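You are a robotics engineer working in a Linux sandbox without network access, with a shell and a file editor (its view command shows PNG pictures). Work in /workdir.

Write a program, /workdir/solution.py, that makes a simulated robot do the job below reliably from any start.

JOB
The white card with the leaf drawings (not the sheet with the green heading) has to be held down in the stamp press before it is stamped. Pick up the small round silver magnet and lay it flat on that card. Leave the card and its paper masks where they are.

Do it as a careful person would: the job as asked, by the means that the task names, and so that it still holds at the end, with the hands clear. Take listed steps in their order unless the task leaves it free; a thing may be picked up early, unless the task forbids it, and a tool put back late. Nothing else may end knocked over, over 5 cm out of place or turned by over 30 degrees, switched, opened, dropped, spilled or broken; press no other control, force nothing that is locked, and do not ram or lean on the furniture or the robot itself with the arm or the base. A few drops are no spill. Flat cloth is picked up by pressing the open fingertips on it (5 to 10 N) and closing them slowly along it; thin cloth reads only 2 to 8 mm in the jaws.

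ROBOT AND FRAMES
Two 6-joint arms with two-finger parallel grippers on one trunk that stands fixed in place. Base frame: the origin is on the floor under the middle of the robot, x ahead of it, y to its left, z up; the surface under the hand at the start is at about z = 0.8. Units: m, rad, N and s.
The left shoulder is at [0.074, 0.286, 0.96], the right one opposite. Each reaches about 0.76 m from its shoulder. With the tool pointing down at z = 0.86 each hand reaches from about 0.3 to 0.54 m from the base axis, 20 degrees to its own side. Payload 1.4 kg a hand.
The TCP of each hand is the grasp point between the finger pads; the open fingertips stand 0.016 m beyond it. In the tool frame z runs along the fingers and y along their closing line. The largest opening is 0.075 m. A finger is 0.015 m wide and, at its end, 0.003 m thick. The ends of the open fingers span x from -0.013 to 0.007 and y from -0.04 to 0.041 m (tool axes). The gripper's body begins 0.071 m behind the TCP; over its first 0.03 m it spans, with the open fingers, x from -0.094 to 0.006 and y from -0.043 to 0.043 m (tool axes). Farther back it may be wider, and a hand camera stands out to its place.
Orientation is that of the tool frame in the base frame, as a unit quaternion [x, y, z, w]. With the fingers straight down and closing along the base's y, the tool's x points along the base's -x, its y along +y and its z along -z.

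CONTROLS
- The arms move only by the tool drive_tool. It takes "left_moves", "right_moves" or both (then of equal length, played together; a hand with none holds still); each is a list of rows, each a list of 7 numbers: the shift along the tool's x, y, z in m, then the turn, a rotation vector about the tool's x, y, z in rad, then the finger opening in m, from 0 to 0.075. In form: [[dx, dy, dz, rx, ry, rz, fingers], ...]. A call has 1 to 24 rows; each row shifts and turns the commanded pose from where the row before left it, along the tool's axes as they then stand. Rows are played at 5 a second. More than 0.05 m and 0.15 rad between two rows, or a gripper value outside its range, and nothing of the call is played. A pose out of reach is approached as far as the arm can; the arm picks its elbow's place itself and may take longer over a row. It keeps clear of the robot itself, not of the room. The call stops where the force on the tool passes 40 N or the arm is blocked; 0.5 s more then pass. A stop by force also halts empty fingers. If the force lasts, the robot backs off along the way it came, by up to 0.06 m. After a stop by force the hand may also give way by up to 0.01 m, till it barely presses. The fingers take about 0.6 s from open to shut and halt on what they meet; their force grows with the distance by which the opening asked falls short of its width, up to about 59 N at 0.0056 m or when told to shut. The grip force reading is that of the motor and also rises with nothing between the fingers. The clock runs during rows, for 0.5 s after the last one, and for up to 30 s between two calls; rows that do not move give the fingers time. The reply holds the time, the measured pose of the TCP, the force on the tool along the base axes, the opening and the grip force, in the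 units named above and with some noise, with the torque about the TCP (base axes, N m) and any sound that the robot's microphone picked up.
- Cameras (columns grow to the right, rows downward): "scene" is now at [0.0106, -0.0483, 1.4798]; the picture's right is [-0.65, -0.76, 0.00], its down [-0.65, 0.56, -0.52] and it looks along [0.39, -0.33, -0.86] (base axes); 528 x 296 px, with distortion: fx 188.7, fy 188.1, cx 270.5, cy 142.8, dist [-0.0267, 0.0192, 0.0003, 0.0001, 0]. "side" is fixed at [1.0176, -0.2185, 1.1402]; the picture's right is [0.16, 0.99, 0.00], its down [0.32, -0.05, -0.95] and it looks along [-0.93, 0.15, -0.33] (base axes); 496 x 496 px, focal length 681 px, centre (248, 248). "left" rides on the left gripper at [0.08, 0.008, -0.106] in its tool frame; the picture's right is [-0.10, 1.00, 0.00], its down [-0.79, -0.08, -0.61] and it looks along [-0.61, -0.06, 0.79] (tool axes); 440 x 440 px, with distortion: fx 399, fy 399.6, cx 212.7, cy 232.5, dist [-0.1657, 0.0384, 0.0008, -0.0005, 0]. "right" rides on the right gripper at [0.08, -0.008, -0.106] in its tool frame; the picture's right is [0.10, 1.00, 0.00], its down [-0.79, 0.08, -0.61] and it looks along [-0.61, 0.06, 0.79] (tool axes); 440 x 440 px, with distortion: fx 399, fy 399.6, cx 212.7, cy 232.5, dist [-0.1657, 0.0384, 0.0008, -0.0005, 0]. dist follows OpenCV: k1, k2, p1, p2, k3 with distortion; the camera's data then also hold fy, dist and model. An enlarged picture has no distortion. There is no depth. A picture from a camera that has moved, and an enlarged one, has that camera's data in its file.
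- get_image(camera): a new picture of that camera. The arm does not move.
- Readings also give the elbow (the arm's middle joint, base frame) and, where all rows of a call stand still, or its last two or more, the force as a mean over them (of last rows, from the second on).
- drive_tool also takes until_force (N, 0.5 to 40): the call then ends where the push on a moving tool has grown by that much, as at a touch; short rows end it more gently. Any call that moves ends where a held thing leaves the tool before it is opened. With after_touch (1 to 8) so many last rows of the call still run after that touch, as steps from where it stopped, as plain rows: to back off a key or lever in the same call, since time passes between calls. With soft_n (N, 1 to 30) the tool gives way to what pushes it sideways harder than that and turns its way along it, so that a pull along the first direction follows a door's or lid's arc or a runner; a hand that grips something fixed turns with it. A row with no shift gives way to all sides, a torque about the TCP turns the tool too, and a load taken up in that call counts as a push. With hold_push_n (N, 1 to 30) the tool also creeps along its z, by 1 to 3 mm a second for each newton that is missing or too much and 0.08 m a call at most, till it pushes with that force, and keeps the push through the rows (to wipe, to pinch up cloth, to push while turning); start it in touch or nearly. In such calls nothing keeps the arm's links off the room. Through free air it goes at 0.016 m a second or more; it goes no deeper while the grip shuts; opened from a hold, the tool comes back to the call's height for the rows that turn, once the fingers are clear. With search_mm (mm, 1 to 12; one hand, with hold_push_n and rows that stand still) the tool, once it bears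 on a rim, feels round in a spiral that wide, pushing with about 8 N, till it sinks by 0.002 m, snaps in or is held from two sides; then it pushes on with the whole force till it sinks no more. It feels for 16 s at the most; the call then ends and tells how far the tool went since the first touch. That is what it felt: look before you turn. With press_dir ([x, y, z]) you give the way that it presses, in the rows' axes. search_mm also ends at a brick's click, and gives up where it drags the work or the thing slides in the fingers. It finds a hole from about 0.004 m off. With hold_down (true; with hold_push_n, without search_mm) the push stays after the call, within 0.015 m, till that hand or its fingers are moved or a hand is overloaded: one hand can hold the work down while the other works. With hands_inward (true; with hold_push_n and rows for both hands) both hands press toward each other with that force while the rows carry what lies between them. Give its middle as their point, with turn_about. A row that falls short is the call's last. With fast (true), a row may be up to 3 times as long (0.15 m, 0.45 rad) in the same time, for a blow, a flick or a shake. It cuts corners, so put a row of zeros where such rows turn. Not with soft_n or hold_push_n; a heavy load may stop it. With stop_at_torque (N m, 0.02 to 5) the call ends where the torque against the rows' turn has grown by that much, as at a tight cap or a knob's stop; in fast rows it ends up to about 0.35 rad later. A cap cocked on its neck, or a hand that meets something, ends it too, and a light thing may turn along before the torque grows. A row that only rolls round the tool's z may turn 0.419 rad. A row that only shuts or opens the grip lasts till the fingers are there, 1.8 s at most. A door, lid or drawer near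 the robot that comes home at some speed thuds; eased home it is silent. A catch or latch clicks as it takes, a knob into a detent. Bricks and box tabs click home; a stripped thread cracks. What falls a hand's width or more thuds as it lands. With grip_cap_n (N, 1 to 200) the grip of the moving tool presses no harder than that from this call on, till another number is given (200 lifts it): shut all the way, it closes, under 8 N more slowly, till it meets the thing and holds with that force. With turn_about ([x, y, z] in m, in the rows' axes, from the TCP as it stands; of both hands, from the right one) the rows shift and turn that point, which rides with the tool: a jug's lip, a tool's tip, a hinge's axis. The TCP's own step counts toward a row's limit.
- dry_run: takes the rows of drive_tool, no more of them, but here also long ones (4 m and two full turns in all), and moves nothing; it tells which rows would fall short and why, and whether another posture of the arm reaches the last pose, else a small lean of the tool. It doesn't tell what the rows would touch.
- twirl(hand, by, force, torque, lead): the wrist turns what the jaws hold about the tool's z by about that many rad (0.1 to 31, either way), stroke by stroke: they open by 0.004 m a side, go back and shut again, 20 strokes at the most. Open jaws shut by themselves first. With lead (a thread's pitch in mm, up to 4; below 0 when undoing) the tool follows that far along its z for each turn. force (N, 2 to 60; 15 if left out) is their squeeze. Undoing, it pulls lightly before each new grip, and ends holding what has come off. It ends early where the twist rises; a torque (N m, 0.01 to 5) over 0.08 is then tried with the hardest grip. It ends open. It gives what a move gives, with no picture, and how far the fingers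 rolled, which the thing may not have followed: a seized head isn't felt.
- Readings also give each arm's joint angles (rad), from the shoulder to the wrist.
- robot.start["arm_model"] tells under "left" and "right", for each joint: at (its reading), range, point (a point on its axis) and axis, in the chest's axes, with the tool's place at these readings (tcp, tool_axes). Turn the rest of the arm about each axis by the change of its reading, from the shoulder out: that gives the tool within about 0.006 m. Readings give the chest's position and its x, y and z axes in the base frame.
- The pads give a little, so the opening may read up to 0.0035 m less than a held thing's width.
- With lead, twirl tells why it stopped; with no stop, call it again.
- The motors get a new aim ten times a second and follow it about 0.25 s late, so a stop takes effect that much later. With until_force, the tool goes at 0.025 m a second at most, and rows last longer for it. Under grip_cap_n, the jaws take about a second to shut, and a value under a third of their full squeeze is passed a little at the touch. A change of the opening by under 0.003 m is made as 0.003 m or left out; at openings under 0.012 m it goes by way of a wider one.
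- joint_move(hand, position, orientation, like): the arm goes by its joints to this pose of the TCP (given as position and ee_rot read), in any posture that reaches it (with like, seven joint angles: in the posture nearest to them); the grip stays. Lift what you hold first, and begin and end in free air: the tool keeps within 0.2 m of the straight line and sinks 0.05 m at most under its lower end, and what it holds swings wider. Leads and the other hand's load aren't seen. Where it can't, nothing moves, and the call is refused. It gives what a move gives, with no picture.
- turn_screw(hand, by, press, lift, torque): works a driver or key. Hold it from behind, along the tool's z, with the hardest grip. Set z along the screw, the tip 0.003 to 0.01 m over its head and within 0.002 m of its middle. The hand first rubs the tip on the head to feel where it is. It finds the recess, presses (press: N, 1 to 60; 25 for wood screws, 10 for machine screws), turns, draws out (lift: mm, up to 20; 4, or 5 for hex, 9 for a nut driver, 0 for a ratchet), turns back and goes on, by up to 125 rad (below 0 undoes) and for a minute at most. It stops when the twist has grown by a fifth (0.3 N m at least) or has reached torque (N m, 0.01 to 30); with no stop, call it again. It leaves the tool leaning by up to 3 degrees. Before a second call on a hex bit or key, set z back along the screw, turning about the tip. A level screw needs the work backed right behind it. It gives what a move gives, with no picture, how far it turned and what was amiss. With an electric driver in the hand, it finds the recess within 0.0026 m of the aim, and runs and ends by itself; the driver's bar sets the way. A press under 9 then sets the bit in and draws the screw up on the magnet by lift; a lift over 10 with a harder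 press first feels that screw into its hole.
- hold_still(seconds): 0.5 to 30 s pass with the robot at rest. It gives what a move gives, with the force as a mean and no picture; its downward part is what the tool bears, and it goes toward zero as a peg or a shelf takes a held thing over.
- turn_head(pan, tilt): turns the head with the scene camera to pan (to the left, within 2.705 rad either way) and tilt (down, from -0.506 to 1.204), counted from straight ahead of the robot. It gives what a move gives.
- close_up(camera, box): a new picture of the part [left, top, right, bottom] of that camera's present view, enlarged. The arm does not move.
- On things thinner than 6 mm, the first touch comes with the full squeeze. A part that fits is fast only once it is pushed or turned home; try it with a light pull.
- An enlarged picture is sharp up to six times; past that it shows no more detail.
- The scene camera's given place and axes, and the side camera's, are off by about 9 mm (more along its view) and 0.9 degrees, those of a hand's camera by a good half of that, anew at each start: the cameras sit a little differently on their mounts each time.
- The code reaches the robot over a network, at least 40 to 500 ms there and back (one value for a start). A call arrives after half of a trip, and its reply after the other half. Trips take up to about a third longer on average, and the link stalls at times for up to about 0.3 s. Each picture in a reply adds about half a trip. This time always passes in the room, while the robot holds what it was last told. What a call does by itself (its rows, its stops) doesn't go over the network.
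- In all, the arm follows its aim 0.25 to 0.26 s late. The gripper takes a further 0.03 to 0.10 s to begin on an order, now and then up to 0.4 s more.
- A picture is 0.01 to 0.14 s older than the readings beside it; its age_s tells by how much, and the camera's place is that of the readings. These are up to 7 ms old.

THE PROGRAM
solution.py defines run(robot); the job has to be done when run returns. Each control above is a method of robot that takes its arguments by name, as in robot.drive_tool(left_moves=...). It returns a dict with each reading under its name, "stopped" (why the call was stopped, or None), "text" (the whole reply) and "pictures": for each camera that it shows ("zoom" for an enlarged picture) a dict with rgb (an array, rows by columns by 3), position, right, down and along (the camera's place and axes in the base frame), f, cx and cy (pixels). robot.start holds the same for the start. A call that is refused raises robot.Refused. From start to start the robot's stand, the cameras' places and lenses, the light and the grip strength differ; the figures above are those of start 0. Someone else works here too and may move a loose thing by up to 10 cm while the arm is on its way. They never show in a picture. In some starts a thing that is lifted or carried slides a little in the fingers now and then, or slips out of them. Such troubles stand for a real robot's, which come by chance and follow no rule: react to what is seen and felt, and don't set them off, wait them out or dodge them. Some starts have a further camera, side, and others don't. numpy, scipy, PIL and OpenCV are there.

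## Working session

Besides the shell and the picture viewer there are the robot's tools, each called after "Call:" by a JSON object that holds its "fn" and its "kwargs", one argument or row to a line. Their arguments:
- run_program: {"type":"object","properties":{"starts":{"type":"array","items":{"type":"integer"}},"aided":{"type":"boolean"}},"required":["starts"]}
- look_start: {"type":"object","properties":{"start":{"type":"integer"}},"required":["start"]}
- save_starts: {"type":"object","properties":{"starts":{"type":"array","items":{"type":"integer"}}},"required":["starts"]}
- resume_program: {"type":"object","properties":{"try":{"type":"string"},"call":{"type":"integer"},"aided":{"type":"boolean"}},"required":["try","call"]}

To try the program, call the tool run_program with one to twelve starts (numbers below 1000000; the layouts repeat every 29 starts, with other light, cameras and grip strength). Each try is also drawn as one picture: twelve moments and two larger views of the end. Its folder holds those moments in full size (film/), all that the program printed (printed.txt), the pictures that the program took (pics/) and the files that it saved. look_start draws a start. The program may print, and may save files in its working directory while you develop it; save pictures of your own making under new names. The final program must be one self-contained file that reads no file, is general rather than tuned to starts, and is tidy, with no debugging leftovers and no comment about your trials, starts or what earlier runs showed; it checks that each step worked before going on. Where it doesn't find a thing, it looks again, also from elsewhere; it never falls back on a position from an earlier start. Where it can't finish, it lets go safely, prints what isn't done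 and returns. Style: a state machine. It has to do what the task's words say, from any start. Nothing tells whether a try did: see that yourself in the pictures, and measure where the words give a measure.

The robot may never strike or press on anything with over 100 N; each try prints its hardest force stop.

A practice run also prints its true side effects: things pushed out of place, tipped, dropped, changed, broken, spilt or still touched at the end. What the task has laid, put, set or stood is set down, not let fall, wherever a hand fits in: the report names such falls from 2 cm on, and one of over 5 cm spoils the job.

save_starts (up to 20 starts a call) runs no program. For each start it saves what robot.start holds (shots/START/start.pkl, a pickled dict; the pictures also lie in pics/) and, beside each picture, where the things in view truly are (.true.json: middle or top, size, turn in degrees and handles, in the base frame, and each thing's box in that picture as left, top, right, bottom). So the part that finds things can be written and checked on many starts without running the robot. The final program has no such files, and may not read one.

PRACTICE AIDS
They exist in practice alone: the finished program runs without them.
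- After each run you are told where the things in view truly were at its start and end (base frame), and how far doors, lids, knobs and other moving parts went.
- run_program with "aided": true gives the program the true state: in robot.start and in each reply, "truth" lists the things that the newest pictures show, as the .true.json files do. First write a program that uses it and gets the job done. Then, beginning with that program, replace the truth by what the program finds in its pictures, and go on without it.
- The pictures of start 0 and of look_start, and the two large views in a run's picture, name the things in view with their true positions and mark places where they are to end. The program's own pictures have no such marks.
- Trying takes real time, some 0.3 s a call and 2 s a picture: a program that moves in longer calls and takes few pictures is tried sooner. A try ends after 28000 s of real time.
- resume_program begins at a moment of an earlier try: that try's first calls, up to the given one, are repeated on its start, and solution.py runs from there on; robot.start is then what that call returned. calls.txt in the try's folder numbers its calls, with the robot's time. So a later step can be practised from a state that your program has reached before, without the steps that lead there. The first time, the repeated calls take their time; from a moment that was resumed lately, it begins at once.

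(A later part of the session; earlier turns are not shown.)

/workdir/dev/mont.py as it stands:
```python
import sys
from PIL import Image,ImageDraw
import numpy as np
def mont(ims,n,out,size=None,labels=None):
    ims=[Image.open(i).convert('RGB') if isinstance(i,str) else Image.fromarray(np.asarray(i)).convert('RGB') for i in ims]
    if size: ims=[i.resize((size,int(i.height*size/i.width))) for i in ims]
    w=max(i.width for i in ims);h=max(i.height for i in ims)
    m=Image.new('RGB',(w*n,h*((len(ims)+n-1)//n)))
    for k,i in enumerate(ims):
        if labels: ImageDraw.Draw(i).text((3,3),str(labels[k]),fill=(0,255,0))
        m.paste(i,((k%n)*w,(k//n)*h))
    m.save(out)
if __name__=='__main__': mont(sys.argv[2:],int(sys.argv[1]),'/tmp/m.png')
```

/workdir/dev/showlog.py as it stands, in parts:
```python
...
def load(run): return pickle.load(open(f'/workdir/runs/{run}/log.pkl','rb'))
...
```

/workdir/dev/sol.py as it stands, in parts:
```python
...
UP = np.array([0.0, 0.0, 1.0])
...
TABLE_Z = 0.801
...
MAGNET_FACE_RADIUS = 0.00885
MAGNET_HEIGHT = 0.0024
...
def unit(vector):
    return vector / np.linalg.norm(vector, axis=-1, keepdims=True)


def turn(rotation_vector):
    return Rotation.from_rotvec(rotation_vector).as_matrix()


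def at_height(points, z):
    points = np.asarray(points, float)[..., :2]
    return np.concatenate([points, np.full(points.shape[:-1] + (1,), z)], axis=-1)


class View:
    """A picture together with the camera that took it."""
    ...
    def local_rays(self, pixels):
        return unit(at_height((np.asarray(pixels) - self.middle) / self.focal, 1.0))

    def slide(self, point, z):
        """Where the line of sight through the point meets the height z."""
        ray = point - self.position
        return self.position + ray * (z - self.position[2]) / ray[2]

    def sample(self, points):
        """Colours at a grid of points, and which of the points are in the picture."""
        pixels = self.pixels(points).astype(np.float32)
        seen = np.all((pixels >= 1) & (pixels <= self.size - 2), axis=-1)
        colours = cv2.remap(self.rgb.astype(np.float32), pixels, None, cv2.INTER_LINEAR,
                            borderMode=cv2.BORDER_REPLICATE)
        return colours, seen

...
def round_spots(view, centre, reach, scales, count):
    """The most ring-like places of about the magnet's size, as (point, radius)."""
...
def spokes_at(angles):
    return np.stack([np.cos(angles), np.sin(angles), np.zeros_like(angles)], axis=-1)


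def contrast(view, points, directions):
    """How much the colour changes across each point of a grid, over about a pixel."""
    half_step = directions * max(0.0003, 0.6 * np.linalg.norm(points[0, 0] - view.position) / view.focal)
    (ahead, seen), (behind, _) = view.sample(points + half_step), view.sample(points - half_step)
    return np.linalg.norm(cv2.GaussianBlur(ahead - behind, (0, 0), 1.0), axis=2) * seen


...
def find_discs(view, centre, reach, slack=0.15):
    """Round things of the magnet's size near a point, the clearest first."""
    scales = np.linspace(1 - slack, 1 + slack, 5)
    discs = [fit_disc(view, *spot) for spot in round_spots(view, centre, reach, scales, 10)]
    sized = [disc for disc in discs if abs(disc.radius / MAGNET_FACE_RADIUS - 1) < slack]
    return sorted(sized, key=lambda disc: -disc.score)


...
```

View /tmp/m.png

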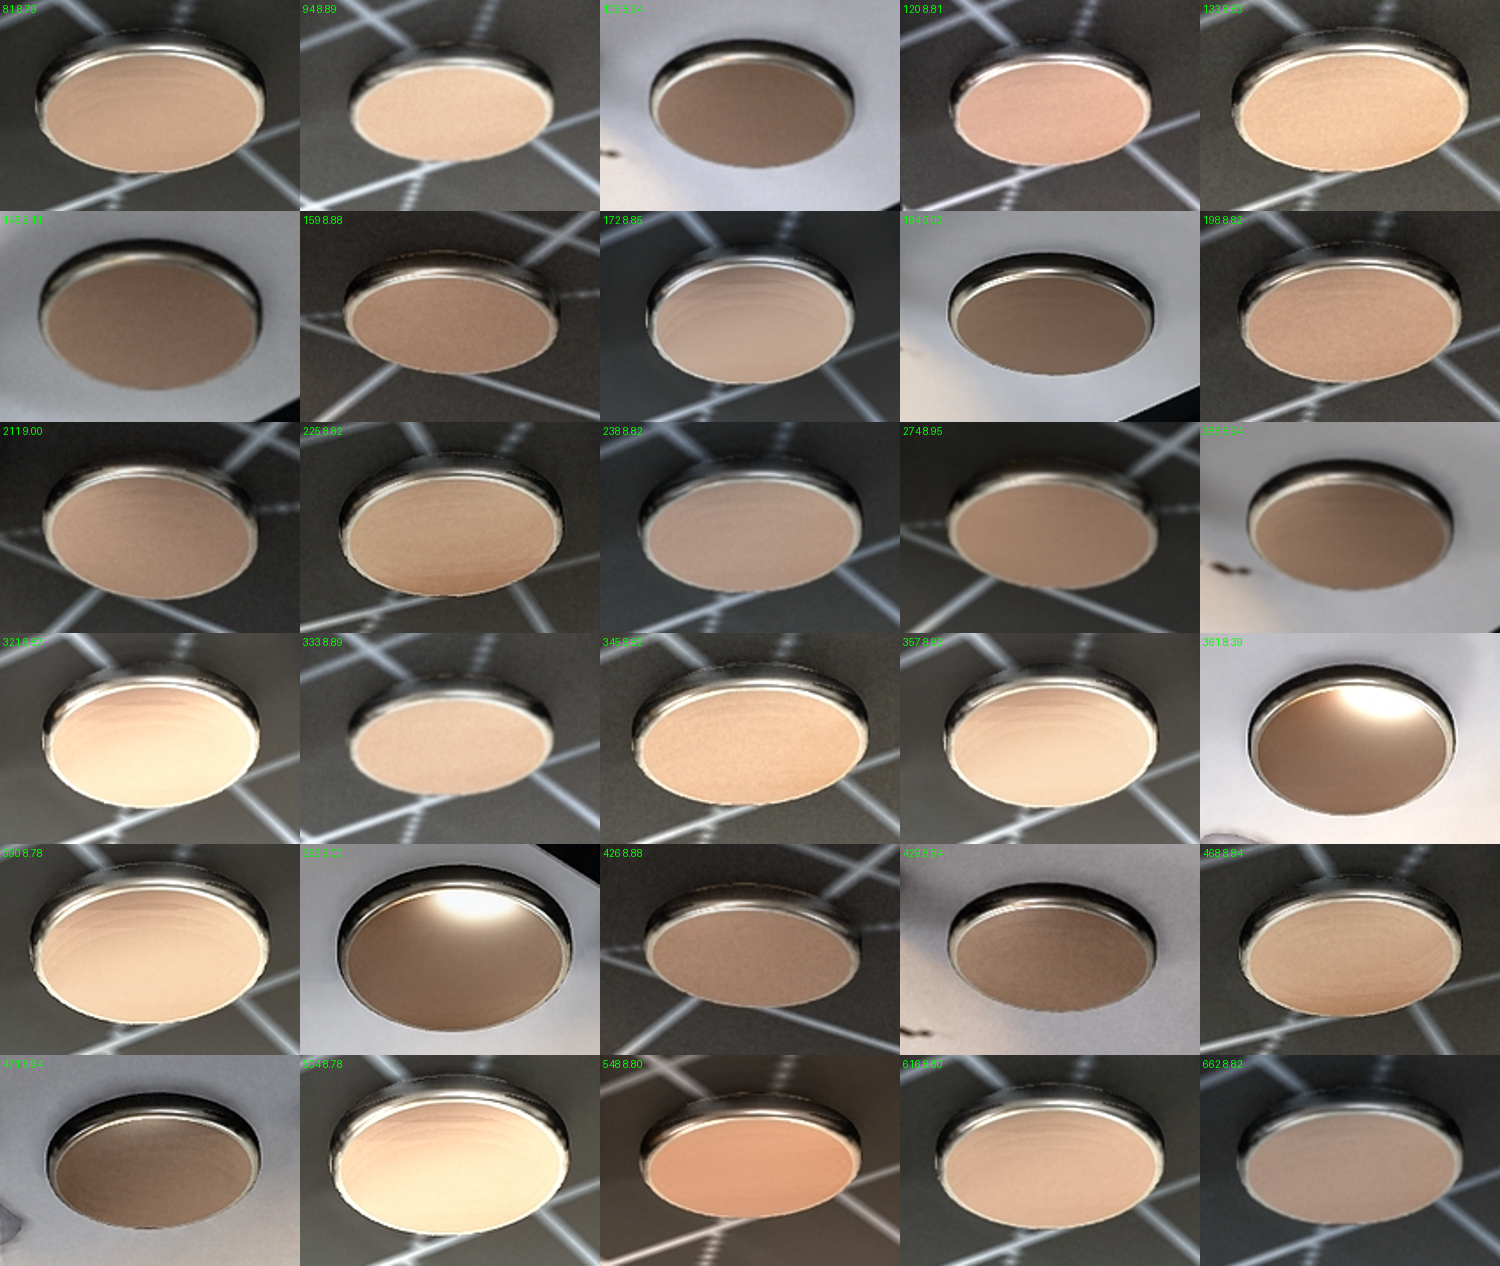

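```bash
cd /workdir && ls keep24 | grep png | tr '\n' ' '; python - <<'EOF'
import sys,glob,json,pickle;sys.path.insert(0,'dev')
from mont import mont
from PIL import Image
import numpy as np
ims=[];lab=[]
for f in sorted(glob.glob('keep24/*zoom.json'),key=lambda s:int(s.split('/')[1].split('_')[0])):
    j=json.load(open(f));im=Image.open(f[:-4]+'png')
    if im.size[0]==im.size[1] and int(f.split('/')[1].split('_')[0])>60: ims.append(np.array(im.convert('RGB')));lab.append(f)
print(j)
S=pickle.load(open('dev/set.pkl','rb'))
for k,o in enumerate(S):
    if o['run']=='008_start34' and o['cam']!='scene' and o['truth'] and o['truth'][1]==180: ims.append(o['pic']['rgb']);lab.append(k)
print(lab)
mont(ims,5,'/tmp/m.png',size=300,labels=lab)
EOF
```

```text
000_left.png 000_right.png 000_scene.png 000_side.png 005_zoom.png 006_zoom.png 007_zoom.png 008_zoom.png 009_zoom.png 010_zoom.png 012_zoom.png 013_zoom.png 014_zoom.png 017_zoom.png 019_zoom.png 039_zoom.png 050_zoom.png 051_zoom.png 052_zoom.png 053_zoom.png 054_zoom.png 055_zoom.png 057_zoom.png 058_zoom.png 059_zoom.png 062_zoom.png 067_zoom.png 068_zoom.png 069_zoom.png 070_zoom.png 071_zoom.png 072_zoom.png 074_zoom.png 075_zoom.png 078_zoom.png 083_zoom.png 084_zoom.png 085_zoom.png 086_zoom.png 087_zoom.png 088_zoom.png 090_zoom.png 091_zoom.png 094_zoom.png 099_zoom.png 1901_zoom.png 1902_zoom.png 1903_zoom.png 1905_zoom.png 1909_zoom.png 1910_zoom.png 1911_zoom.png 1912_zoom.png 1913_zoom.png 1914_zoom.png 1915_zoom.png 1916_zoom.png 1918_zoom.png 1922_zoom.png 1923_zoom.png 1924_zoom.png 1925_zoom.png 1926_zoom.png 1927_zoom.png 1928_zoom.png 1929_zoom.png 1931_zoom.png 1935_zoom.png 1936_zoom.png 1937_zoom.png 1938_zoom.png 1939_zoom.png 1940_zoom.png 1941_zoom.png 1942_zoom.png 1944_zoom.png 1948_zoom.png 1949_zoom.png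 1950_zoom.png 1951_zoom.png 1952_zoom.png 1953_zoom.png 1954_zoom.png 1955_zoom.png 1957_zoom.png 1961_zoom.png 1962_zoom.png 1963_zoom.png 1964_zoom.png 1965_zoom.png 1966_zoom.png 1967_zoom.png 1968_zoom.png 1970_zoom.png 1974_zoom.png 1975_zoom.png 1976_zoom.png 1977_zoom.png 1978_zoom.png 1979_zoom.png 1980_zoom.png 1981_zoom.png 1984_zoom.png 1986_zoom.png 1988_zoom.png 1992_zoom.png 1993_zoom.png 1994_zoom.png 1995_zoom.png 1996_zoom.png 1997_zoom.png 1998_zoom.png 1999_zoom.png 2001_zoom.png 2005_zoom.png 2006_zoom.png 2007_zoom.png 2008_zoom.png 2009_zoom.png 2010_zoom.png 2011_zoom.png 2012_zoom.png 2014_zoom.png 2018_zoom.png 2019_zoom.png 2020_zoom.png 2021_zoom.png 2022_zoom.png 2023_zoom.png 2024_zoom.png 2025_zoom.png 2027_zoom.png 2031_zoom.png 2032_zoom.png 2033_zoom.png 2034_zoom.png 2035_zoom.png 2036_zoom.png 2037_zoom.png 2038_zoom.png 2040_zoom.png 2044_zoom.png 2045_zoom.png 2046_zoom.png 2047_zoom.png 2048_zoom.png 2049_zoom.png 2050_zoom.png 2051_zoom.png 2053_zoom.png 2057_zoom.png 2058_zoom.png 2059_zoom.png 2060_zoom.png 2061_zoom.png 2062_zoom.png 2063_zoom.png 2064_zoom.png 2066_zoom.png 2070_zoom.png 2071_zoom.png 2072_zoom.png 2073_zoom.png 2074_zoom.png 2075_zoom.png 2076_zoom.png 2077_zoom.png 2079_zoom.png 2083_zoom.png 2084_zoom.png 2086_zoom.png 2087_zoom.png 2088_zoom.png 2089_zoom.png 2090_zoom.png 2091_zoom.png 2093_zoom.png 2095_zoom.png 2097_zoom.png 2099_zoom.png 2101_zoom.png 2103_zoom.png 2105_zoom.png 2109_zoom.png 2110_zoom.png 2111_zoom.png 2112_zoom.png 2113_zoom.png 2114_zoom.png 2115_zoom.png 2116_zoom.png 2118_zoom.png 2122_zoom.png 2123_zoom.png 2124_zoom.png 2125_zoom.png 2126_zoom.png 2127_zoom.png 2128_zoom.png 2129_zoom.png 2131_zoom.png 2135_zoom.png 2136_zoom.png 2137_zoom.png 2138_zoom.png 2139_zoom.png 2140_zoom.png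 2141_zoom.png 2142_zoom.png 2144_zoom.png 2148_zoom.png 2149_zoom.png 2150_zoom.png 2151_zoom.png 2152_zoom.png 2153_zoom.png 2154_zoom.png 2155_zoom.png 2157_zoom.png 2161_zoom.png 2162_zoom.png 2163_zoom.png 2164_zoom.png 2165_zoom.png 2166_zoom.png 2167_zoom.png 2168_zoom.png 2170_zoom.png 2174_zoom.png 2175_zoom.png 2176_zoom.png 2177_zoom.png 2178_zoom.png 2179_zoom.png 2180_zoom.png 2181_zoom.png 2183_zoom.png 2187_zoom.png 2188_zoom.png 2189_zoom.png 2190_zoom.png 2191_zoom.png 2192_zoom.png 2193_zoom.png 2194_zoom.png 2197_zoom.png 2201_zoom.png 2202_zoom.png 2203_zoom.png 2204_zoom.png 2205_zoom.png 2206_zoom.png 2207_zoom.png 2208_zoom.png 2210_zoom.png 2214_zoom.png 2215_zoom.png 2216_zoom.png 2217_zoom.png 2218_zoom.png 2219_zoom.png 2220_zoom.png 2221_zoom.png 2223_zoom.png 2227_zoom.png 2228_zoom.png 2229_zoom.png 2230_zoom.png 2231_zoom.png 2232_zoom.png 2233_zoom.png 2234_zoom.png 2236_zoom.png 2240_zoom.png 2241_zoom.png 2242_zoom.png 2243_zoom.png 2244_zoom.png 2245_zoom.png 2246_zoom.png 2247_zoom.png 2249_zoom.png 2253_zoom.png 2254_zoom.png 2255_zoom.png 2256_zoom.png 2257_zoom.png 2258_zoom.png 2259_zoom.png 2260_zoom.png 2262_zoom.png 2266_zoom.png 2267_zoom.png 2268_zoom.png 2269_zoom.png 2270_zoom.png 2271_zoom.png 2272_zoom.png 2273_zoom.png 2275_zoom.png 2279_zoom.png 2280_zoom.png 2281_zoom.png 2282_zoom.png 2283_zoom.png 2284_zoom.png 2285_zoom.png 2286_zoom.png 2288_zoom.png 2292_zoom.png 2293_zoom.png 2294_zoom.png 2295_zoom.png 2296_zoom.png 2297_zoom.png 2298_zoom.png 2299_zoom.png 2301_zoom.png 2305_zoom.png 2306_zoom.png 2307_zoom.png 2309_zoom.png 2310_zoom.png 2311_zoom.png 2312_zoom.png 2313_zoom.png 2315_zoom.png 2319_zoom.png 2320_zoom.png 2321_zoom.png 2322_zoom.png 2323_zoom.png 2324_zoom.png 2325_zoom.png 2326_zoom.png 2328_zoom.png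 2332_zoom.png 2333_zoom.png 2334_zoom.png 2335_zoom.png 2336_zoom.png 2337_zoom.png 2338_zoom.png 2339_zoom.png 2341_zoom.png 2345_zoom.png 2346_zoom.png 2347_zoom.png 2348_zoom.png 2349_zoom.png 2350_zoom.png 2351_zoom.png 2352_zoom.png 2354_zoom.png 2358_zoom.png 2359_zoom.png 2360_zoom.png 2361_zoom.png 2362_zoom.png 2363_zoom.png 2364_zoom.png 2365_zoom.png 2367_zoom.png 2369_zoom.png 2371_zoom.png 2375_zoom.png 2376_zoom.png 2377_zoom.png 2378_zoom.png 2379_zoom.png 2380_zoom.png 2381_zoom.png 2382_zoom.png 2384_zoom.png 2386_zoom.png 2388_zoom.png 2392_zoom.png 2393_zoom.png 2394_zoom.png 2395_zoom.png 2396_zoom.png 2397_zoom.png 2398_zoom.png 2399_zoom.png 2401_zoom.png 2403_zoom.png 2405_zoom.png 2409_zoom.png 2410_zoom.png 2411_zoom.png 2412_zoom.png 2413_zoom.png 2414_zoom.png 2415_zoom.png 2416_zoom.png 2418_zoom.png 2422_zoom.png 2423_zoom.png 2424_zoom.png 2425_zoom.png 2426_zoom.png 2427_zoom.png 2428_zoom.png 2429_zoom.png 2432_zoom.png 2434_zoom.png 2436_zoom.png 2438_zoom.png 2440_zoom.png 2442_zoom.png 2444_zoom.png 2446_zoom.png 2448_zoom.png 2450_zoom.png 2452_zoom.png 2454_zoom.png 2456_zoom.png 2460_zoom.png 2461_zoom.png 2462_zoom.png 2463_zoom.png 2464_zoom.png 2465_zoom.png 2466_zoom.png 2467_zoom.png 2469_zoom.png 2471_zoom.png 2475_zoom.png 2476_zoom.png 2477_zoom.png 2478_zoom.png 2479_zoom.png 2480_zoom.png 2481_zoom.png 2482_zoom.png 2484_zoom.png 2488_zoom.png 2489_zoom.png 2490_zoom.png 2491_zoom.png 2492_zoom.png 2493_zoom.png 2494_zoom.png 2495_zoom.png 2497_zoom.png 2501_zoom.png 2502_zoom.png 2503_zoom.png 2504_zoom.png 2505_zoom.png 2506_zoom.png 2507_zoom.png 2508_zoom.png 2510_zoom.png 2514_zoom.png 2515_zoom.png 2516_zoom.png 2517_zoom.png 2518_zoom.png 2519_zoom.png 2520_zoom.png 2521_zoom.png 2523_zoom.png 2527_zoom.png 2528_zoom.png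 2529_zoom.png 2530_zoom.png 2531_zoom.png 2532_zoom.png 2533_zoom.png 2534_zoom.png 2536_zoom.png 2540_zoom.png 2541_zoom.png 2542_zoom.png 2543_zoom.png 2544_zoom.png 2545_zoom.png 2546_zoom.png 2547_zoom.png 2549_zoom.png 2554_zoom.png 2555_zoom.png 2556_zoom.png 2557_zoom.png 2558_zoom.png 2559_zoom.png 2560_zoom.png 2561_zoom.png 2563_zoom.png 2567_zoom.png 2568_zoom.png 2569_zoom.png 2570_zoom.png 2571_zoom.png 2572_zoom.png 2573_zoom.png 2574_zoom.png 2576_zoom.png 2580_zoom.png 2581_zoom.png 2582_zoom.png 2583_zoom.png 2584_zoom.png 2585_zoom.png 2586_zoom.png 2587_zoom.png 2589_zoom.png 2593_zoom.png 2594_zoom.png 2595_zoom.png 2596_zoom.png 2597_zoom.png 2598_zoom.png 2599_zoom.png 2600_zoom.png 2602_zoom.png 2606_zoom.png 2607_zoom.png 2608_zoom.png 2609_zoom.png 2610_zoom.png 2611_zoom.png 2612_zoom.png 2613_zoom.png 2615_zoom.png 2619_zoom.png 2620_zoom.png 2621_zoom.png 2622_zoom.png 2623_zoom.png 2624_zoom.png 2625_zoom.png 2626_zoom.png 2628_zoom.png 2632_zoom.png 2633_zoom.png 2634_zoom.png 2635_zoom.png 2636_zoom.png 2637_zoom.png 2638_zoom.png 2639_zoom.png 2641_zoom.png 2645_zoom.png 2646_zoom.png 2647_zoom.png 2648_zoom.png 2649_zoom.png 2650_zoom.png 2651_zoom.png 2652_zoom.png 2654_zoom.png 2658_zoom.png 2659_zoom.png 2660_zoom.png 2661_zoom.png 2662_zoom.png 2663_zoom.png 2664_zoom.png 2665_zoom.png 2667_zoom.png 2671_zoom.png 2672_zoom.png 2673_zoom.png 2674_zoom.png 2675_zoom.png 2676_zoom.png 2677_zoom.png 2678_zoom.png 2680_zoom.png 2684_zoom.png 2685_zoom.png 2686_zoom.png 2687_zoom.png 2688_zoom.png 2690_zoom.png 2691_zoom.png 2692_zoom.png 2694_zoom.png 2698_zoom.png 2699_zoom.png 2700_zoom.png 2701_zoom.png 2702_zoom.png 2703_zoom.png 2704_zoom.png 2705_zoom.png 2707_zoom.png 2711_zoom.png 2712_zoom.png 2713_zoom.png 2714_zoom.png 2715_zoom.png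 2716_zoom.png 2717_zoom.png 2718_zoom.png 2720_zoom.png 2724_zoom.png 2725_zoom.png 2726_zoom.png 2727_zoom.png 2728_zoom.png 2729_zoom.png 2730_zoom.png 2731_zoom.png 2733_zoom.png 2737_zoom.png 2738_zoom.png 2739_zoom.png 2740_zoom.png 2741_zoom.png 2742_zoom.png 2743_zoom.png 2744_zoom.png 2746_zoom.png 2750_zoom.png 2751_zoom.png 2752_zoom.png 2753_zoom.png 2754_zoom.png 2755_zoom.png 2756_zoom.png 2757_zoom.png 2759_zoom.png 2763_zoom.png 2764_zoom.png 2765_zoom.png 2766_zoom.png 2767_zoom.png 2768_zoom.png 2769_zoom.png 2770_zoom.png 2772_zoom.png 2776_zoom.png 2777_zoom.png 2778_zoom.png 2779_zoom.png 2780_zoom.png 2781_zoom.png 2782_zoom.png 2783_zoom.png 2785_zoom.png 2787_zoom.png 2789_zoom.png 2793_zoom.png 2794_zoom.png 2795_zoom.png 2796_zoom.png 2797_zoom.png 2798_zoom.png 2799_zoom.png 2800_zoom.png 2802_zoom.png 2806_zoom.png 2807_zoom.png 2808_zoom.png 2809_zoom.png 2810_zoom.png 2811_zoom.png 2812_zoom.png 2813_zoom.png 2815_zoom.png 2819_zoom.png 2820_zoom.png 2821_zoom.png 2822_zoom.png 2823_zoom.png 2824_zoom.png 2825_zoom.png 2826_zoom.png 2829_zoom.png 2833_zoom.png 2834_zoom.png 2835_zoom.png 2836_zoom.png 2837_zoom.png 2838_zoom.png 2839_zoom.png 2840_zoom.png 2842_zoom.png 2846_zoom.png 2847_zoom.png 2848_zoom.png 2849_zoom.png 2850_zoom.png 2851_zoom.png 2852_zoom.png 2853_zoom.png 2855_zoom.png 2859_zoom.png 2860_zoom.png 2861_zoom.png 2862_zoom.png 2863_zoom.png 2864_zoom.png 2865_zoom.png 2866_zoom.png 2868_zoom.png 2872_zoom.png 2873_zoom.png 2874_zoom.png 2875_zoom.png 2876_zoom.png 2877_zoom.png 2878_zoom.png 2879_zoom.png 2881_zoom.png 2885_zoom.png 2886_zoom.png 2887_zoom.png 2888_zoom.png 2889_zoom.png 2890_zoom.png 2891_zoom.png 2892_zoom.png 2894_zoom.png 2898_zoom.png 2899_zoom.png {'position': [0.0343, -0.0001, 1.4861], 'right': [-0.0012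, -1.0, 0.0], 'down': [-0.8121, 0.001, -0.5835], 'along': [0.5835, -0.0007, -0.8121], 'f': 1191.5, 'cx': 154.1, 'cy': 39.8, 'age_s': 0.018}
['keep24/062_zoom.json', 'keep24/078_zoom.json', 'keep24/094_zoom.json', 'keep24/1905_zoom.json', 'keep24/1918_zoom.json', 'keep24/1931_zoom.json', 'keep24/1944_zoom.json', 'keep24/1957_zoom.json', 'keep24/1970_zoom.json', 'keep24/1984_zoom.json', 'keep24/1986_zoom.json', 'keep24/1988_zoom.json', 'keep24/2001_zoom.json', 'keep24/2014_zoom.json', 'keep24/2027_zoom.json', 'keep24/2040_zoom.json', 'keep24/2053_zoom.json', 'keep24/2066_zoom.json', 'keep24/2079_zoom.json', 'keep24/2093_zoom.json', 'keep24/2095_zoom.json', 'keep24/2097_zoom.json', 'keep24/2099_zoom.json', 'keep24/2101_zoom.json', 'keep24/2103_zoom.json', 'keep24/2105_zoom.json', 'keep24/2118_zoom.json', 'keep24/2131_zoom.json', 'keep24/2144_zoom.json', 'keep24/2157_zoom.json', 'keep24/2170_zoom.json', 'keep24/2183_zoom.json', 'keep24/2197_zoom.json', 'keep24/2210_zoom.json', 'keep24/2223_zoom.json', 'keep24/2236_zoom.json', 'keep24/2249_zoom.json', 'keep24/2262_zoom.json', 'keep24/2275_zoom.json', 'keep24/2288_zoom.json', 'keep24/2301_zoom.json', 'keep24/2315_zoom.json', 'keep24/2328_zoom.json', 'keep24/2341_zoom.json', 'keep24/2354_zoom.json', 'keep24/2367_zoom.json', 'keep24/2369_zoom.json', 'keep24/2371_zoom.json', 'keep24/2384_zoom.json', 'keep24/2386_zoom.json', 'keep24/2388_zoom.json', 'keep24/2401_zoom.json', 'keep24/2403_zoom.json', 'keep24/2405_zoom.json', 'keep24/2418_zoom.json', 'keep24/2432_zoom.json', 'keep24/2434_zoom.json', 'keep24/2436_zoom.json', 'keep24/2438_zoom.json', 'keep24/2440_zoom.json', 'keep24/2442_zoom.json', 'keep24/2444_zoom.json', 'keep24/2446_zoom.json', 'keep24/2448_zoom.json', 'keep24/2450_zoom.json', 'keep24/2452_zoom.json', 'keep24/2454_zoom.json',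 'keep24/2456_zoom.json', 'keep24/2469_zoom.json', 'keep24/2471_zoom.json', 'keep24/2484_zoom.json', 'keep24/2497_zoom.json', 'keep24/2510_zoom.json', 'keep24/2523_zoom.json', 'keep24/2536_zoom.json', 'keep24/2549_zoom.json', 'keep24/2563_zoom.json', 'keep24/2576_zoom.json', 'keep24/2589_zoom.json', 'keep24/2602_zoom.json', 'keep24/2615_zoom.json', 'keep24/2628_zoom.json', 'keep24/2641_zoom.json', 'keep24/2654_zoom.json', 'keep24/2667_zoom.json', 'keep24/2680_zoom.json', 'keep24/2694_zoom.json', 'keep24/2707_zoom.json', 'keep24/2720_zoom.json', 'keep24/2733_zoom.json', 'keep24/2746_zoom.json', 'keep24/2759_zoom.json', 'keep24/2772_zoom.json', 'keep24/2785_zoom.json', 'keep24/2787_zoom.json', 'keep24/2789_zoom.json', 'keep24/2802_zoom.json', 'keep24/2815_zoom.json', 'keep24/2829_zoom.json', 'keep24/2842_zoom.json', 'keep24/2855_zoom.json', 'keep24/2868_zoom.json', 'keep24/2881_zoom.json', 'keep24/2894_zoom.json', 247, 248, 249, 258, 259, 260, 261]
```

View /tmp/m.png

```text
read_image /tmp/m.png failed: ret.returncode=1, ret.stderr=b'convert: the picture is 1500x6900 pixels; each side may be at most 4096\n'
```

```bash
cd /workdir && python - <<'EOF'
import sys,glob,json,pickle;sys.path.insert(0,'dev')
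from mont import mont
from PIL import Image
import numpy as np
ims=[];lab=[]
for n in (62,78,1905,1984,1986,2093,2095,2099,2369,2434,2438,2787):
    ims.append('keep24/%03d_zoom.png'%n);lab.append(n)
S=pickle.load(open('dev/set.pkl','rb'))
for k in (247,248,249,258,259,260,261): ims.append(S[k]['pic']['rgb']);lab.append(k)
mont(ims,5,'/tmp/m.png',size=290,labels=lab)
EOF
```

```text
(no output)
```

View /tmp/m.png

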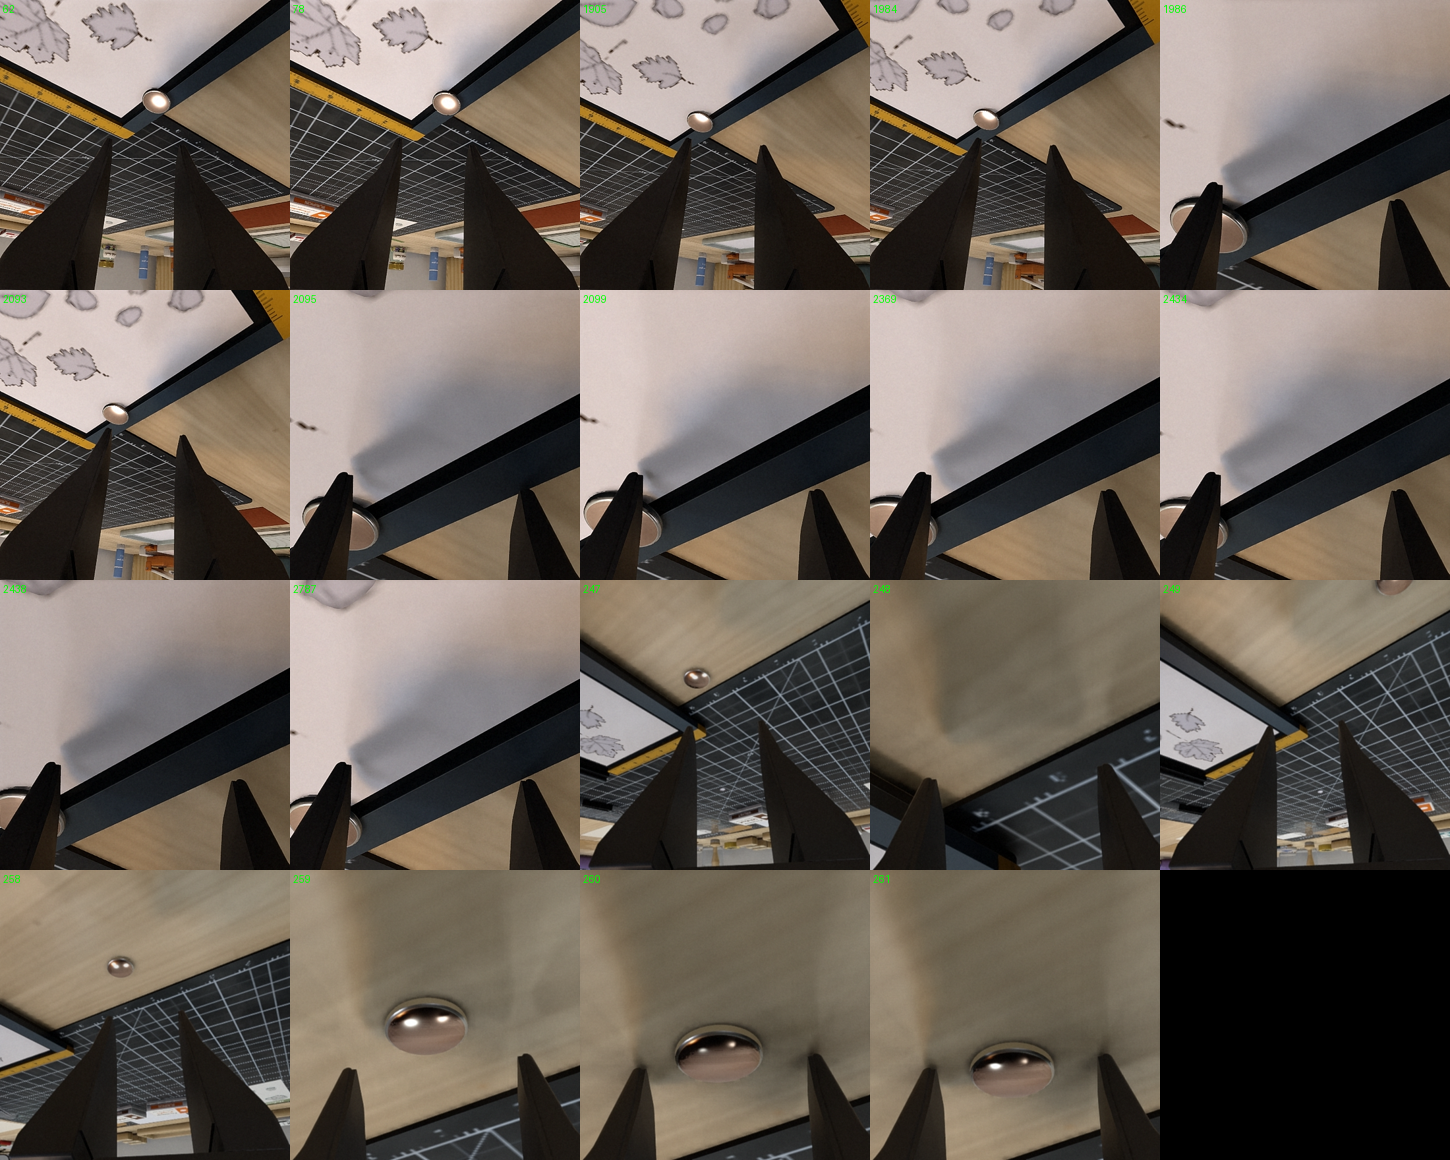

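```bash
cd /workdir && cat > dev/v2.py <<'EOF'
import sys,pickle,copy,time,json;sys.path.insert(0,'/workdir/dev')
from sol import *
from PIL import Image
S=pickle.load(open('dev/set.pkl','rb'))
def turned(view,rot,about):
    v=copy.copy(view);v.axes=rot@view.axes;v.position=about+rot@(view.position-about);return v
D2=namedtuple('D2','centre radius lean score')
def rim_score(view,centre,radius,axes,floor=25):
    spokes = (spokes_at(np.linspace(0, 2 * np.pi, 120, endpoint=False))@axes.T)[:, None]
    points = centre + spokes * (radius + np.linspace(-0.0007, 0.0007, 11))[:, None]
    across, along = (np.mean(contrast(view, points, way) ** 2, axis=1) for way in (spokes, np.cross(axes[:,2], spokes)))
    return np.mean(across > 6 * along + floor)
def scontrast(view, points, directions):
    half_step = directions * max(0.0003, 0.6 * np.linalg.norm(points[0, 0] - view.position) / view.focal)
    (ahead, seen), (behind, _) = view.sample(points + half_step), view.sample(points - half_step)
    return cv2.GaussianBlur(ahead - behind, (0, 0), 1.0) * seen[...,None]
def fit5(view,centre,radius,lean,W=0.3,prior=0.002):
    away=centre-view.position
    ang=np.linspace(-np.pi,np.pi,120,endpoint=False)
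    g=np.array([*centre[:2],radius,*lean[:2]]);z=centre[2]
    for band in (0.002,0.0015):
        spokes=(spokes_at(np.arctan2(away[1],away[0])+ang)@turn([*g[3:],0]).T)[:,None]
        pts=at_height(g,z)+spokes*(g[2]+np.arange(-band,band,0.0001))[:,None]
        c=scontrast(view,pts,spokes)
        st=np.linalg.norm(c,axis=2)*np.where((c.sum(axis=2)>0)&(np.abs(ang)>1.1)[:,None],W,1)
        rays=pts[np.arange(120),st.argmax(axis=1)]-view.position
        def mis(g):
            m=at_height(g,z)-view.position;n=np.array([g[4],-g[3],1.0])
            return np.append(np.linalg.norm(rays*(m@n/(rays@n))[:,None]-m,axis=1)-g[2],prior*g[3:])
        g=least_squares(mis,g,loss='cauchy',f_scale=0.0003,x_scale=[.001,.001,.001,.1,.1]).x
    c=at_height(g,z)
    return D2(c,g[2],np.array([*g[3:],0]),rim_score(view,c,g[2],turn([*g[3:],0])))
LEANS=[np.zeros(3)]+list(0.22*spokes_at(np.arange(8)*np.pi/4))
def findB(view,centre,reach,leans=LEANS,**k):
    out=[]
    for lean in leans:
        R=turn(lean);v=turned(view,R.T,centre)
        for p,r in round_spots(v,centre,reach,np.linspace(.8,1.2,5),2):
            p=centre+R@(p-centre);q=view.slide(p,centre[2]);r*=np.linalg.norm(q-view.position)/np.linalg.norm(p-view.position)
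            d=fit5(view,q,r,lean,**k)
            if abs(d.radius/MAGNET_FACE_RADIUS-1)<.22 and np.linalg.norm(d.lean)<.45: out.append(d)
    return sorted(out,key=lambda d:-d.score)
def keep(n):
    p=json.load(open('keep24/%03d_zoom.json'%n));p['rgb']=np.array(Image.open('keep24/%03d_zoom.png'%n).convert('RGB'));return View(p)
if __name__=='__main__':
    np.set_printoptions(precision=1,suppress=True)
    rng=np.random.default_rng(0);seen=set()
    for k,o in enumerate(S):
        if o['cam']=='scene' or o['state']!='straddle' or not o['truth'] or o['run']<'008': continue
        key=(o['run'],round(o['truth'][0][2],3))
        if key in seen: continue
        seen.add(key)
        v=View(o['pic']);d=find_discs(v,o['tip']+MAGNET_HEIGHT*UP,0.025,0.22)[0]
        lean=rng.uniform(.1,.3)*spokes_at(np.array(rng.uniform(0,7)))
        t=time.time();a=findB(v,d.centre,.03)[0];t=time.time()-t
        b=findB(turned(v,turn(lean),d.centre),d.centre,.03)
        out=unit(at_height(d.centre-v.position,0))
        f=lambda e,l:'rad %.1f r %.2f lean err %.1f sc %.2f'%((e.centre-d.centre)@out*1000,e.radius*1000,np.degrees(np.linalg.norm(e.lean-l)),e.score)
        print(k,o['truth'][0][2],'%.2f %.2f |'%(d.radius*1000,d.score),f(a,0),'|',f(b[0],lean) if b else None,'%.1fs'%t)
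    for n in (62,78,1905,1984,2093):
        v=keep(n);print(n,[(d.centre*1000,round(d.radius*1000,2),np.degrees(d.lean),round(d.score,2)) for d in findB(v,np.array([.47,-.01,.812]),.04)[:3]])
EOF
python dev/v2.py | sed 's/np.float64//g;s/array//g'
```

```text
68 0.803 8.79 0.88 | rad -0.1 r 8.75 lean err 0.6 sc 0.88 | rad -0.2 r 8.59 lean err 1.6 sc 0.93 0.8s
81 0.803 8.79 0.93 | rad -0.4 r 8.75 lean err 2.0 sc 0.98 | rad -0.3 r 8.76 lean err 2.0 sc 0.98 0.9s
94 0.803 8.89 0.84 | rad -0.5 r 8.83 lean err 2.4 sc 0.92 | rad -0.4 r 8.82 lean err 2.4 sc 0.93 0.7s
106 0.81 8.94 0.93 | rad -0.4 r 8.81 lean err 2.8 sc 1.00 | rad -0.6 r 8.82 lean err 3.1 sc 1.00 0.5s
120 0.803 8.81 0.89 | rad -0.5 r 8.77 lean err 2.5 sc 0.93 | rad -0.5 r 8.56 lean err 3.8 sc 0.95 1.1s
133 0.803 8.83 0.96 | rad -0.1 r 8.79 lean err 0.7 sc 0.98 | rad -0.3 r 8.78 lean err 2.0 sc 0.98 0.5s
145 0.81 9.11 1.00 | rad -0.2 r 8.69 lean err 3.8 sc 1.00 | rad -0.3 r 8.62 lean err 4.5 sc 0.99 0.6s
159 0.803 8.88 0.86 | rad -0.6 r 8.42 lean err 3.2 sc 0.96 | rad -0.2 r 8.83 lean err 1.2 sc 0.92 0.7s
172 0.803 8.85 0.98 | rad -0.3 r 8.81 lean err 2.0 sc 0.98 | rad -0.4 r 8.81 lean err 2.2 sc 0.98 0.5s
184 0.81 9.02 0.94 | rad -0.3 r 8.79 lean err 2.6 sc 0.99 | rad -0.4 r 8.76 lean err 3.3 sc 1.00 0.4s
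198 0.803 8.82 0.91 | rad -0.2 r 8.77 lean err 1.6 sc 0.94 | rad -0.3 r 8.76 lean err 2.1 sc 0.94 0.5s
211 0.803 9.00 0.93 | rad -0.2 r 8.95 lean err 1.3 sc 0.93 | rad -0.8 r 8.50 lean err 4.5 sc 0.97 0.6s
225 0.803 8.82 0.97 | rad 0.0 r 8.79 lean err 0.3 sc 0.97 | rad -0.6 r 8.41 lean err 4.4 sc 0.97 0.6s
238 0.803 8.82 0.90 | rad -0.4 r 8.77 lean err 2.2 sc 0.94 | rad -0.5 r 8.35 lean err 4.6 sc 0.95 0.6s
260 0.801 9.04 0.65 | rad -1.2 r 9.10 lean err 5.2 sc 0.79 | rad -1.8 r 9.06 lean err 5.8 sc 0.78 0.6s
274 0.803 8.95 0.82 | rad -0.4 r 8.89 lean err 2.4 sc 0.93 | rad -0.5 r 8.52 lean err 3.9 sc 0.94 0.6s
286 0.81 8.94 0.96 | rad -0.4 r 8.78 lean err 3.0 sc 0.98 | rad -0.5 r 8.79 lean err 2.9 sc 0.98 0.6s
321 0.803 8.87 0.97 | rad -0.4 r 8.84 lean err 2.3 sc 0.99 | rad -0.3 r 8.85 lean err 2.2 sc 0.98 0.5s
333 0.803 8.89 0.84 | rad -0.7 r 8.60 lean err 3.7 sc 0.95 | rad -0.4 r 8.83 lean err 2.4 sc 0.93 1.0s
345 0.803 8.82 0.92 | rad -0.4 r 8.77 lean err 2.1 sc 0.96 | rad -0.4 r 8.78 lean err 2.3 sc 0.97 1.0s
357 0.803 8.83 0.94 | rad -0.4 r 8.82 lean err 2.3 sc 0.98 | rad -0.4 r 8.82 lean err 2.4 sc 0.98 0.9s
361 0.809 8.39 1.00 | rad 0.3 r 8.01 lean err 1.4 sc 1.00 | rad 0.3 r 7.98 lean err 1.6 sc 1.00 0.6s
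390 0.803 8.78 1.00 | rad -0.5 r 8.66 lean err 2.9 sc 1.00 | rad -0.3 r 8.77 lean err 2.1 sc 0.99 0.7s
393 0.81 9.00 1.00 | rad 0.3 r 8.80 lean err 0.6 sc 1.00 | rad 0.4 r 8.78 lean err 0.3 sc 1.00 0.9s
426 0.803 8.88 0.85 | rad -0.2 r 8.83 lean err 1.2 sc 0.90 | rad -0.1 r 8.83 lean err 0.8 sc 0.91 1.0s
429 0.81 8.94 0.95 | rad -0.3 r 8.80 lean err 2.3 sc 1.00 | rad -0.3 r 8.77 lean err 2.7 sc 1.00 0.5s
468 0.803 8.84 0.94 | rad -0.2 r 8.80 lean err 1.3 sc 0.94 | rad 0.0 r 8.83 lean err 0.6 sc 0.95 0.7s
471 0.81 8.94 1.00 | rad 0.7 r 8.56 lean err 2.9 sc 0.99 | rad 0.1 r 8.74 lean err 1.1 sc 1.00 0.5s
504 0.803 8.78 0.97 | rad -0.4 r 8.74 lean err 2.6 sc 0.97 | rad -0.5 r 8.75 lean err 2.6 sc 0.97 0.4s
548 0.803 8.80 0.88 | rad -0.1 r 8.76 lean err 0.6 sc 0.88 | rad -0.1 r 8.76 lean err 0.7 sc 0.88 0.5s
616 0.803 8.80 0.93 | rad -0.4 r 8.75 lean err 2.2 sc 0.97 | rad -0.3 r 8.76 lean err 2.1 sc 0.97 0.5s
662 0.803 8.82 0.88 | rad -0.1 r 8.79 lean err 0.8 sc 0.93 | rad -0.1 r 8.79 lean err 0.9 sc 0.94 0.5s
62 [(([463.2, -13.7, 812. ]), (7.09), ([  3.5, -22.8,   0. ]), (0.68)), (([492.3,  14.5, 812. ]), (10.78), ([10.5, -2.6,  0. ]), (0.44)), (([475.1,   2.3, 812. ]), (7.76), ([1.9, 8.7, 0. ]), (0.36))]
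78 [(([492.2, -12.3, 812. ]), (7.71), ([-11.6, -12.6,   0. ]), (0.37)), (([475.5,   3.1, 812. ]), (8.52), ([ 3.9, 13.3,  0. ]), (0.34))]
1905 [(([457.7, -26.9, 812. ]), (9.29), ([9. , 0.8, 0. ]), (0.97)), (([457.7, -26.9, 812. ]), (9.29), ([9. , 0.8, 0. ]), (0.97)), (([457.7, -26.9, 812. ]), (9.28), ([9. , 0.6, 0. ]), (0.97))]
1984 [(([457.6, -27. , 812. ]), (9.33), ([8.8, 1. , 0. ]), (0.97)), (([457.5, -27. , 812. ]), (9.33), ([8.8, 1. , 0. ]), (0.97)), (([457.6, -27. , 812. ]), (9.32), ([8.9, 1. , 0. ]), (0.97))]
2093 [(([457.9, -27. , 812. ]), (9.31), ([8.8, 0.8, 0. ]), (0.97)), (([457.9, -27. , 812. ]), (9.29), ([8.7, 0.6, 0. ]), (0.97)), (([457.9, -27. , 812. ]), (9.28), ([8.8, 0.5, 0. ]), (0.97))]
```

```bash
cd /workdir && cat > dev/v3.py <<'EOF'
from v2 import *
import collections
from multiprocessing import Pool
cv2.setNumThreads(1)
def depth(view,d):
    away=d.centre-view.position
    sp=(spokes_at(np.arctan2(away[1],away[0])+np.linspace(0,2*np.pi,60))@turn(d.lean).T)[:,None]
    g=view.sample(d.centre+sp*(d.radius+np.linspace(-.0018,.0018,19))[:,None])[0].mean(axis=2)
    return np.median(np.ptp(g,axis=1)/(g.max(axis=1)+10))
def job(k):
    o=S[k];v=View(o['pic']);tr=np.array(o['truth'][0]) if o['truth'] else None
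    if o['cam']=='scene':
        if o['state']!='seek_magnet': return []
        c=v.slide(v.position+v.axes@v.local_rays(v.size/2),TABLE_Z+MAGNET_HEIGHT);reach=.19;kind='head';leans=LEANS[:1];n=10
    else:
        if o['gap']<.02 or o['run']<'008': return []
        kind='wide' if o['wide'] else 'near';leans=LEANS;n=3
        z=o['tip'][2]-{'approach':.047,'inspect':.026,'descend':.008,'straddle':-.0024}.get(o['state'],0)
        c=at_height(o['tip'],z);reach=.12 if o['wide'] else .03
        if o['wide']: leans=LEANS[:1];n=10
    old=find_discs(v,c,reach,.22)
    res=[]
    for li,lean in enumerate(leans):
        R=turn(lean);w=turned(v,R.T,c)
        for p,r in round_spots(w,c,reach,np.linspace(.8,1.2,5),n):
            p=c+R@(p-c);q=v.slide(p,c[2]);r*=np.linalg.norm(q-v.position)/np.linalg.norm(p-v.position)
            for name,pr in (('free',.002),('stiff',.2)):
                if kind!='head' and name=='stiff': continue
                d=fit5(v,q,r,lean,prior=pr)
                if abs(d.radius/MAGNET_FACE_RADIUS-1)>(.15 if kind=='head' else .22) or np.linalg.norm(d.lean)>.42: continue
                if kind=='head': good=tr is not None and np.linalg.norm(d.centre[:2]-tr[:2])<.03 and bool(old) and old[0].score>.55 and np.linalg.norm(d.centre-old[0].centre)<.006
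                else: good=bool(old) and old[0].score>.6 and np.linalg.norm(d.centre-old[0].centre)<.008
                res.append((kind,name,k,good,d.score,depth(v,d),d.radius,np.linalg.norm(d.lean),d.centre,li))
    return res
if __name__=='__main__':
    ks=[k for k,o in enumerate(S) if not(o['run'][:3]=='010' and o['state']=='straddle' and k%4)]
    R=sum(Pool(2).map(job,ks),[]);pickle.dump(R,open('/tmp/R.pkl','wb'))
    for kind,name in (('head','free'),('head','stiff'),('wide','free'),('near','free')):
        r=[x for x in R if x[:2]==(kind,name)]
        best={}
        for x in r:
            if x[3] and x[9]==0 and x[4]>best.get(x[2],[0]*5)[4]: best[x[2]]=x
        g=sorted(best.values(),key=lambda x:x[4]);b=sorted([x for x in r if not x[3]],key=lambda x:-x[4])
        f=lambda x:'%d:%.2f/%.2f/r%.1f/l%.0f'%(x[2],x[4],x[5],x[6]*1000,np.degrees(x[7]))
        print(kind,name,len(g),'\n good low score',*map(f,g[:6]),'\n good low depth',*map(f,sorted(g,key=lambda x:x[5])[:6]),'\n good hi lean',*map(f,sorted(g,key=lambda x:-x[7])[:6]),'\n bad',*map(f,b[:14]))
EOF
time PYTHONPATH=dev OMP_NUM_THREADS=1 python dev/v3.py
```

```text
Traceback (most recent call last):
  File "/workdir/dev/v3.py", line 1, in <module>
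    from v2 import *
  File "/workdir/dev/v2.py", line 2, in <module>
    from sol import *
  File "/workdir/dev/sol.py", line 9, in <module>
    import cv2
ModuleNotFoundError: No module named 'cv2'

real	0m0.108s
user	0m0.064s
sys	0m0.021s
```

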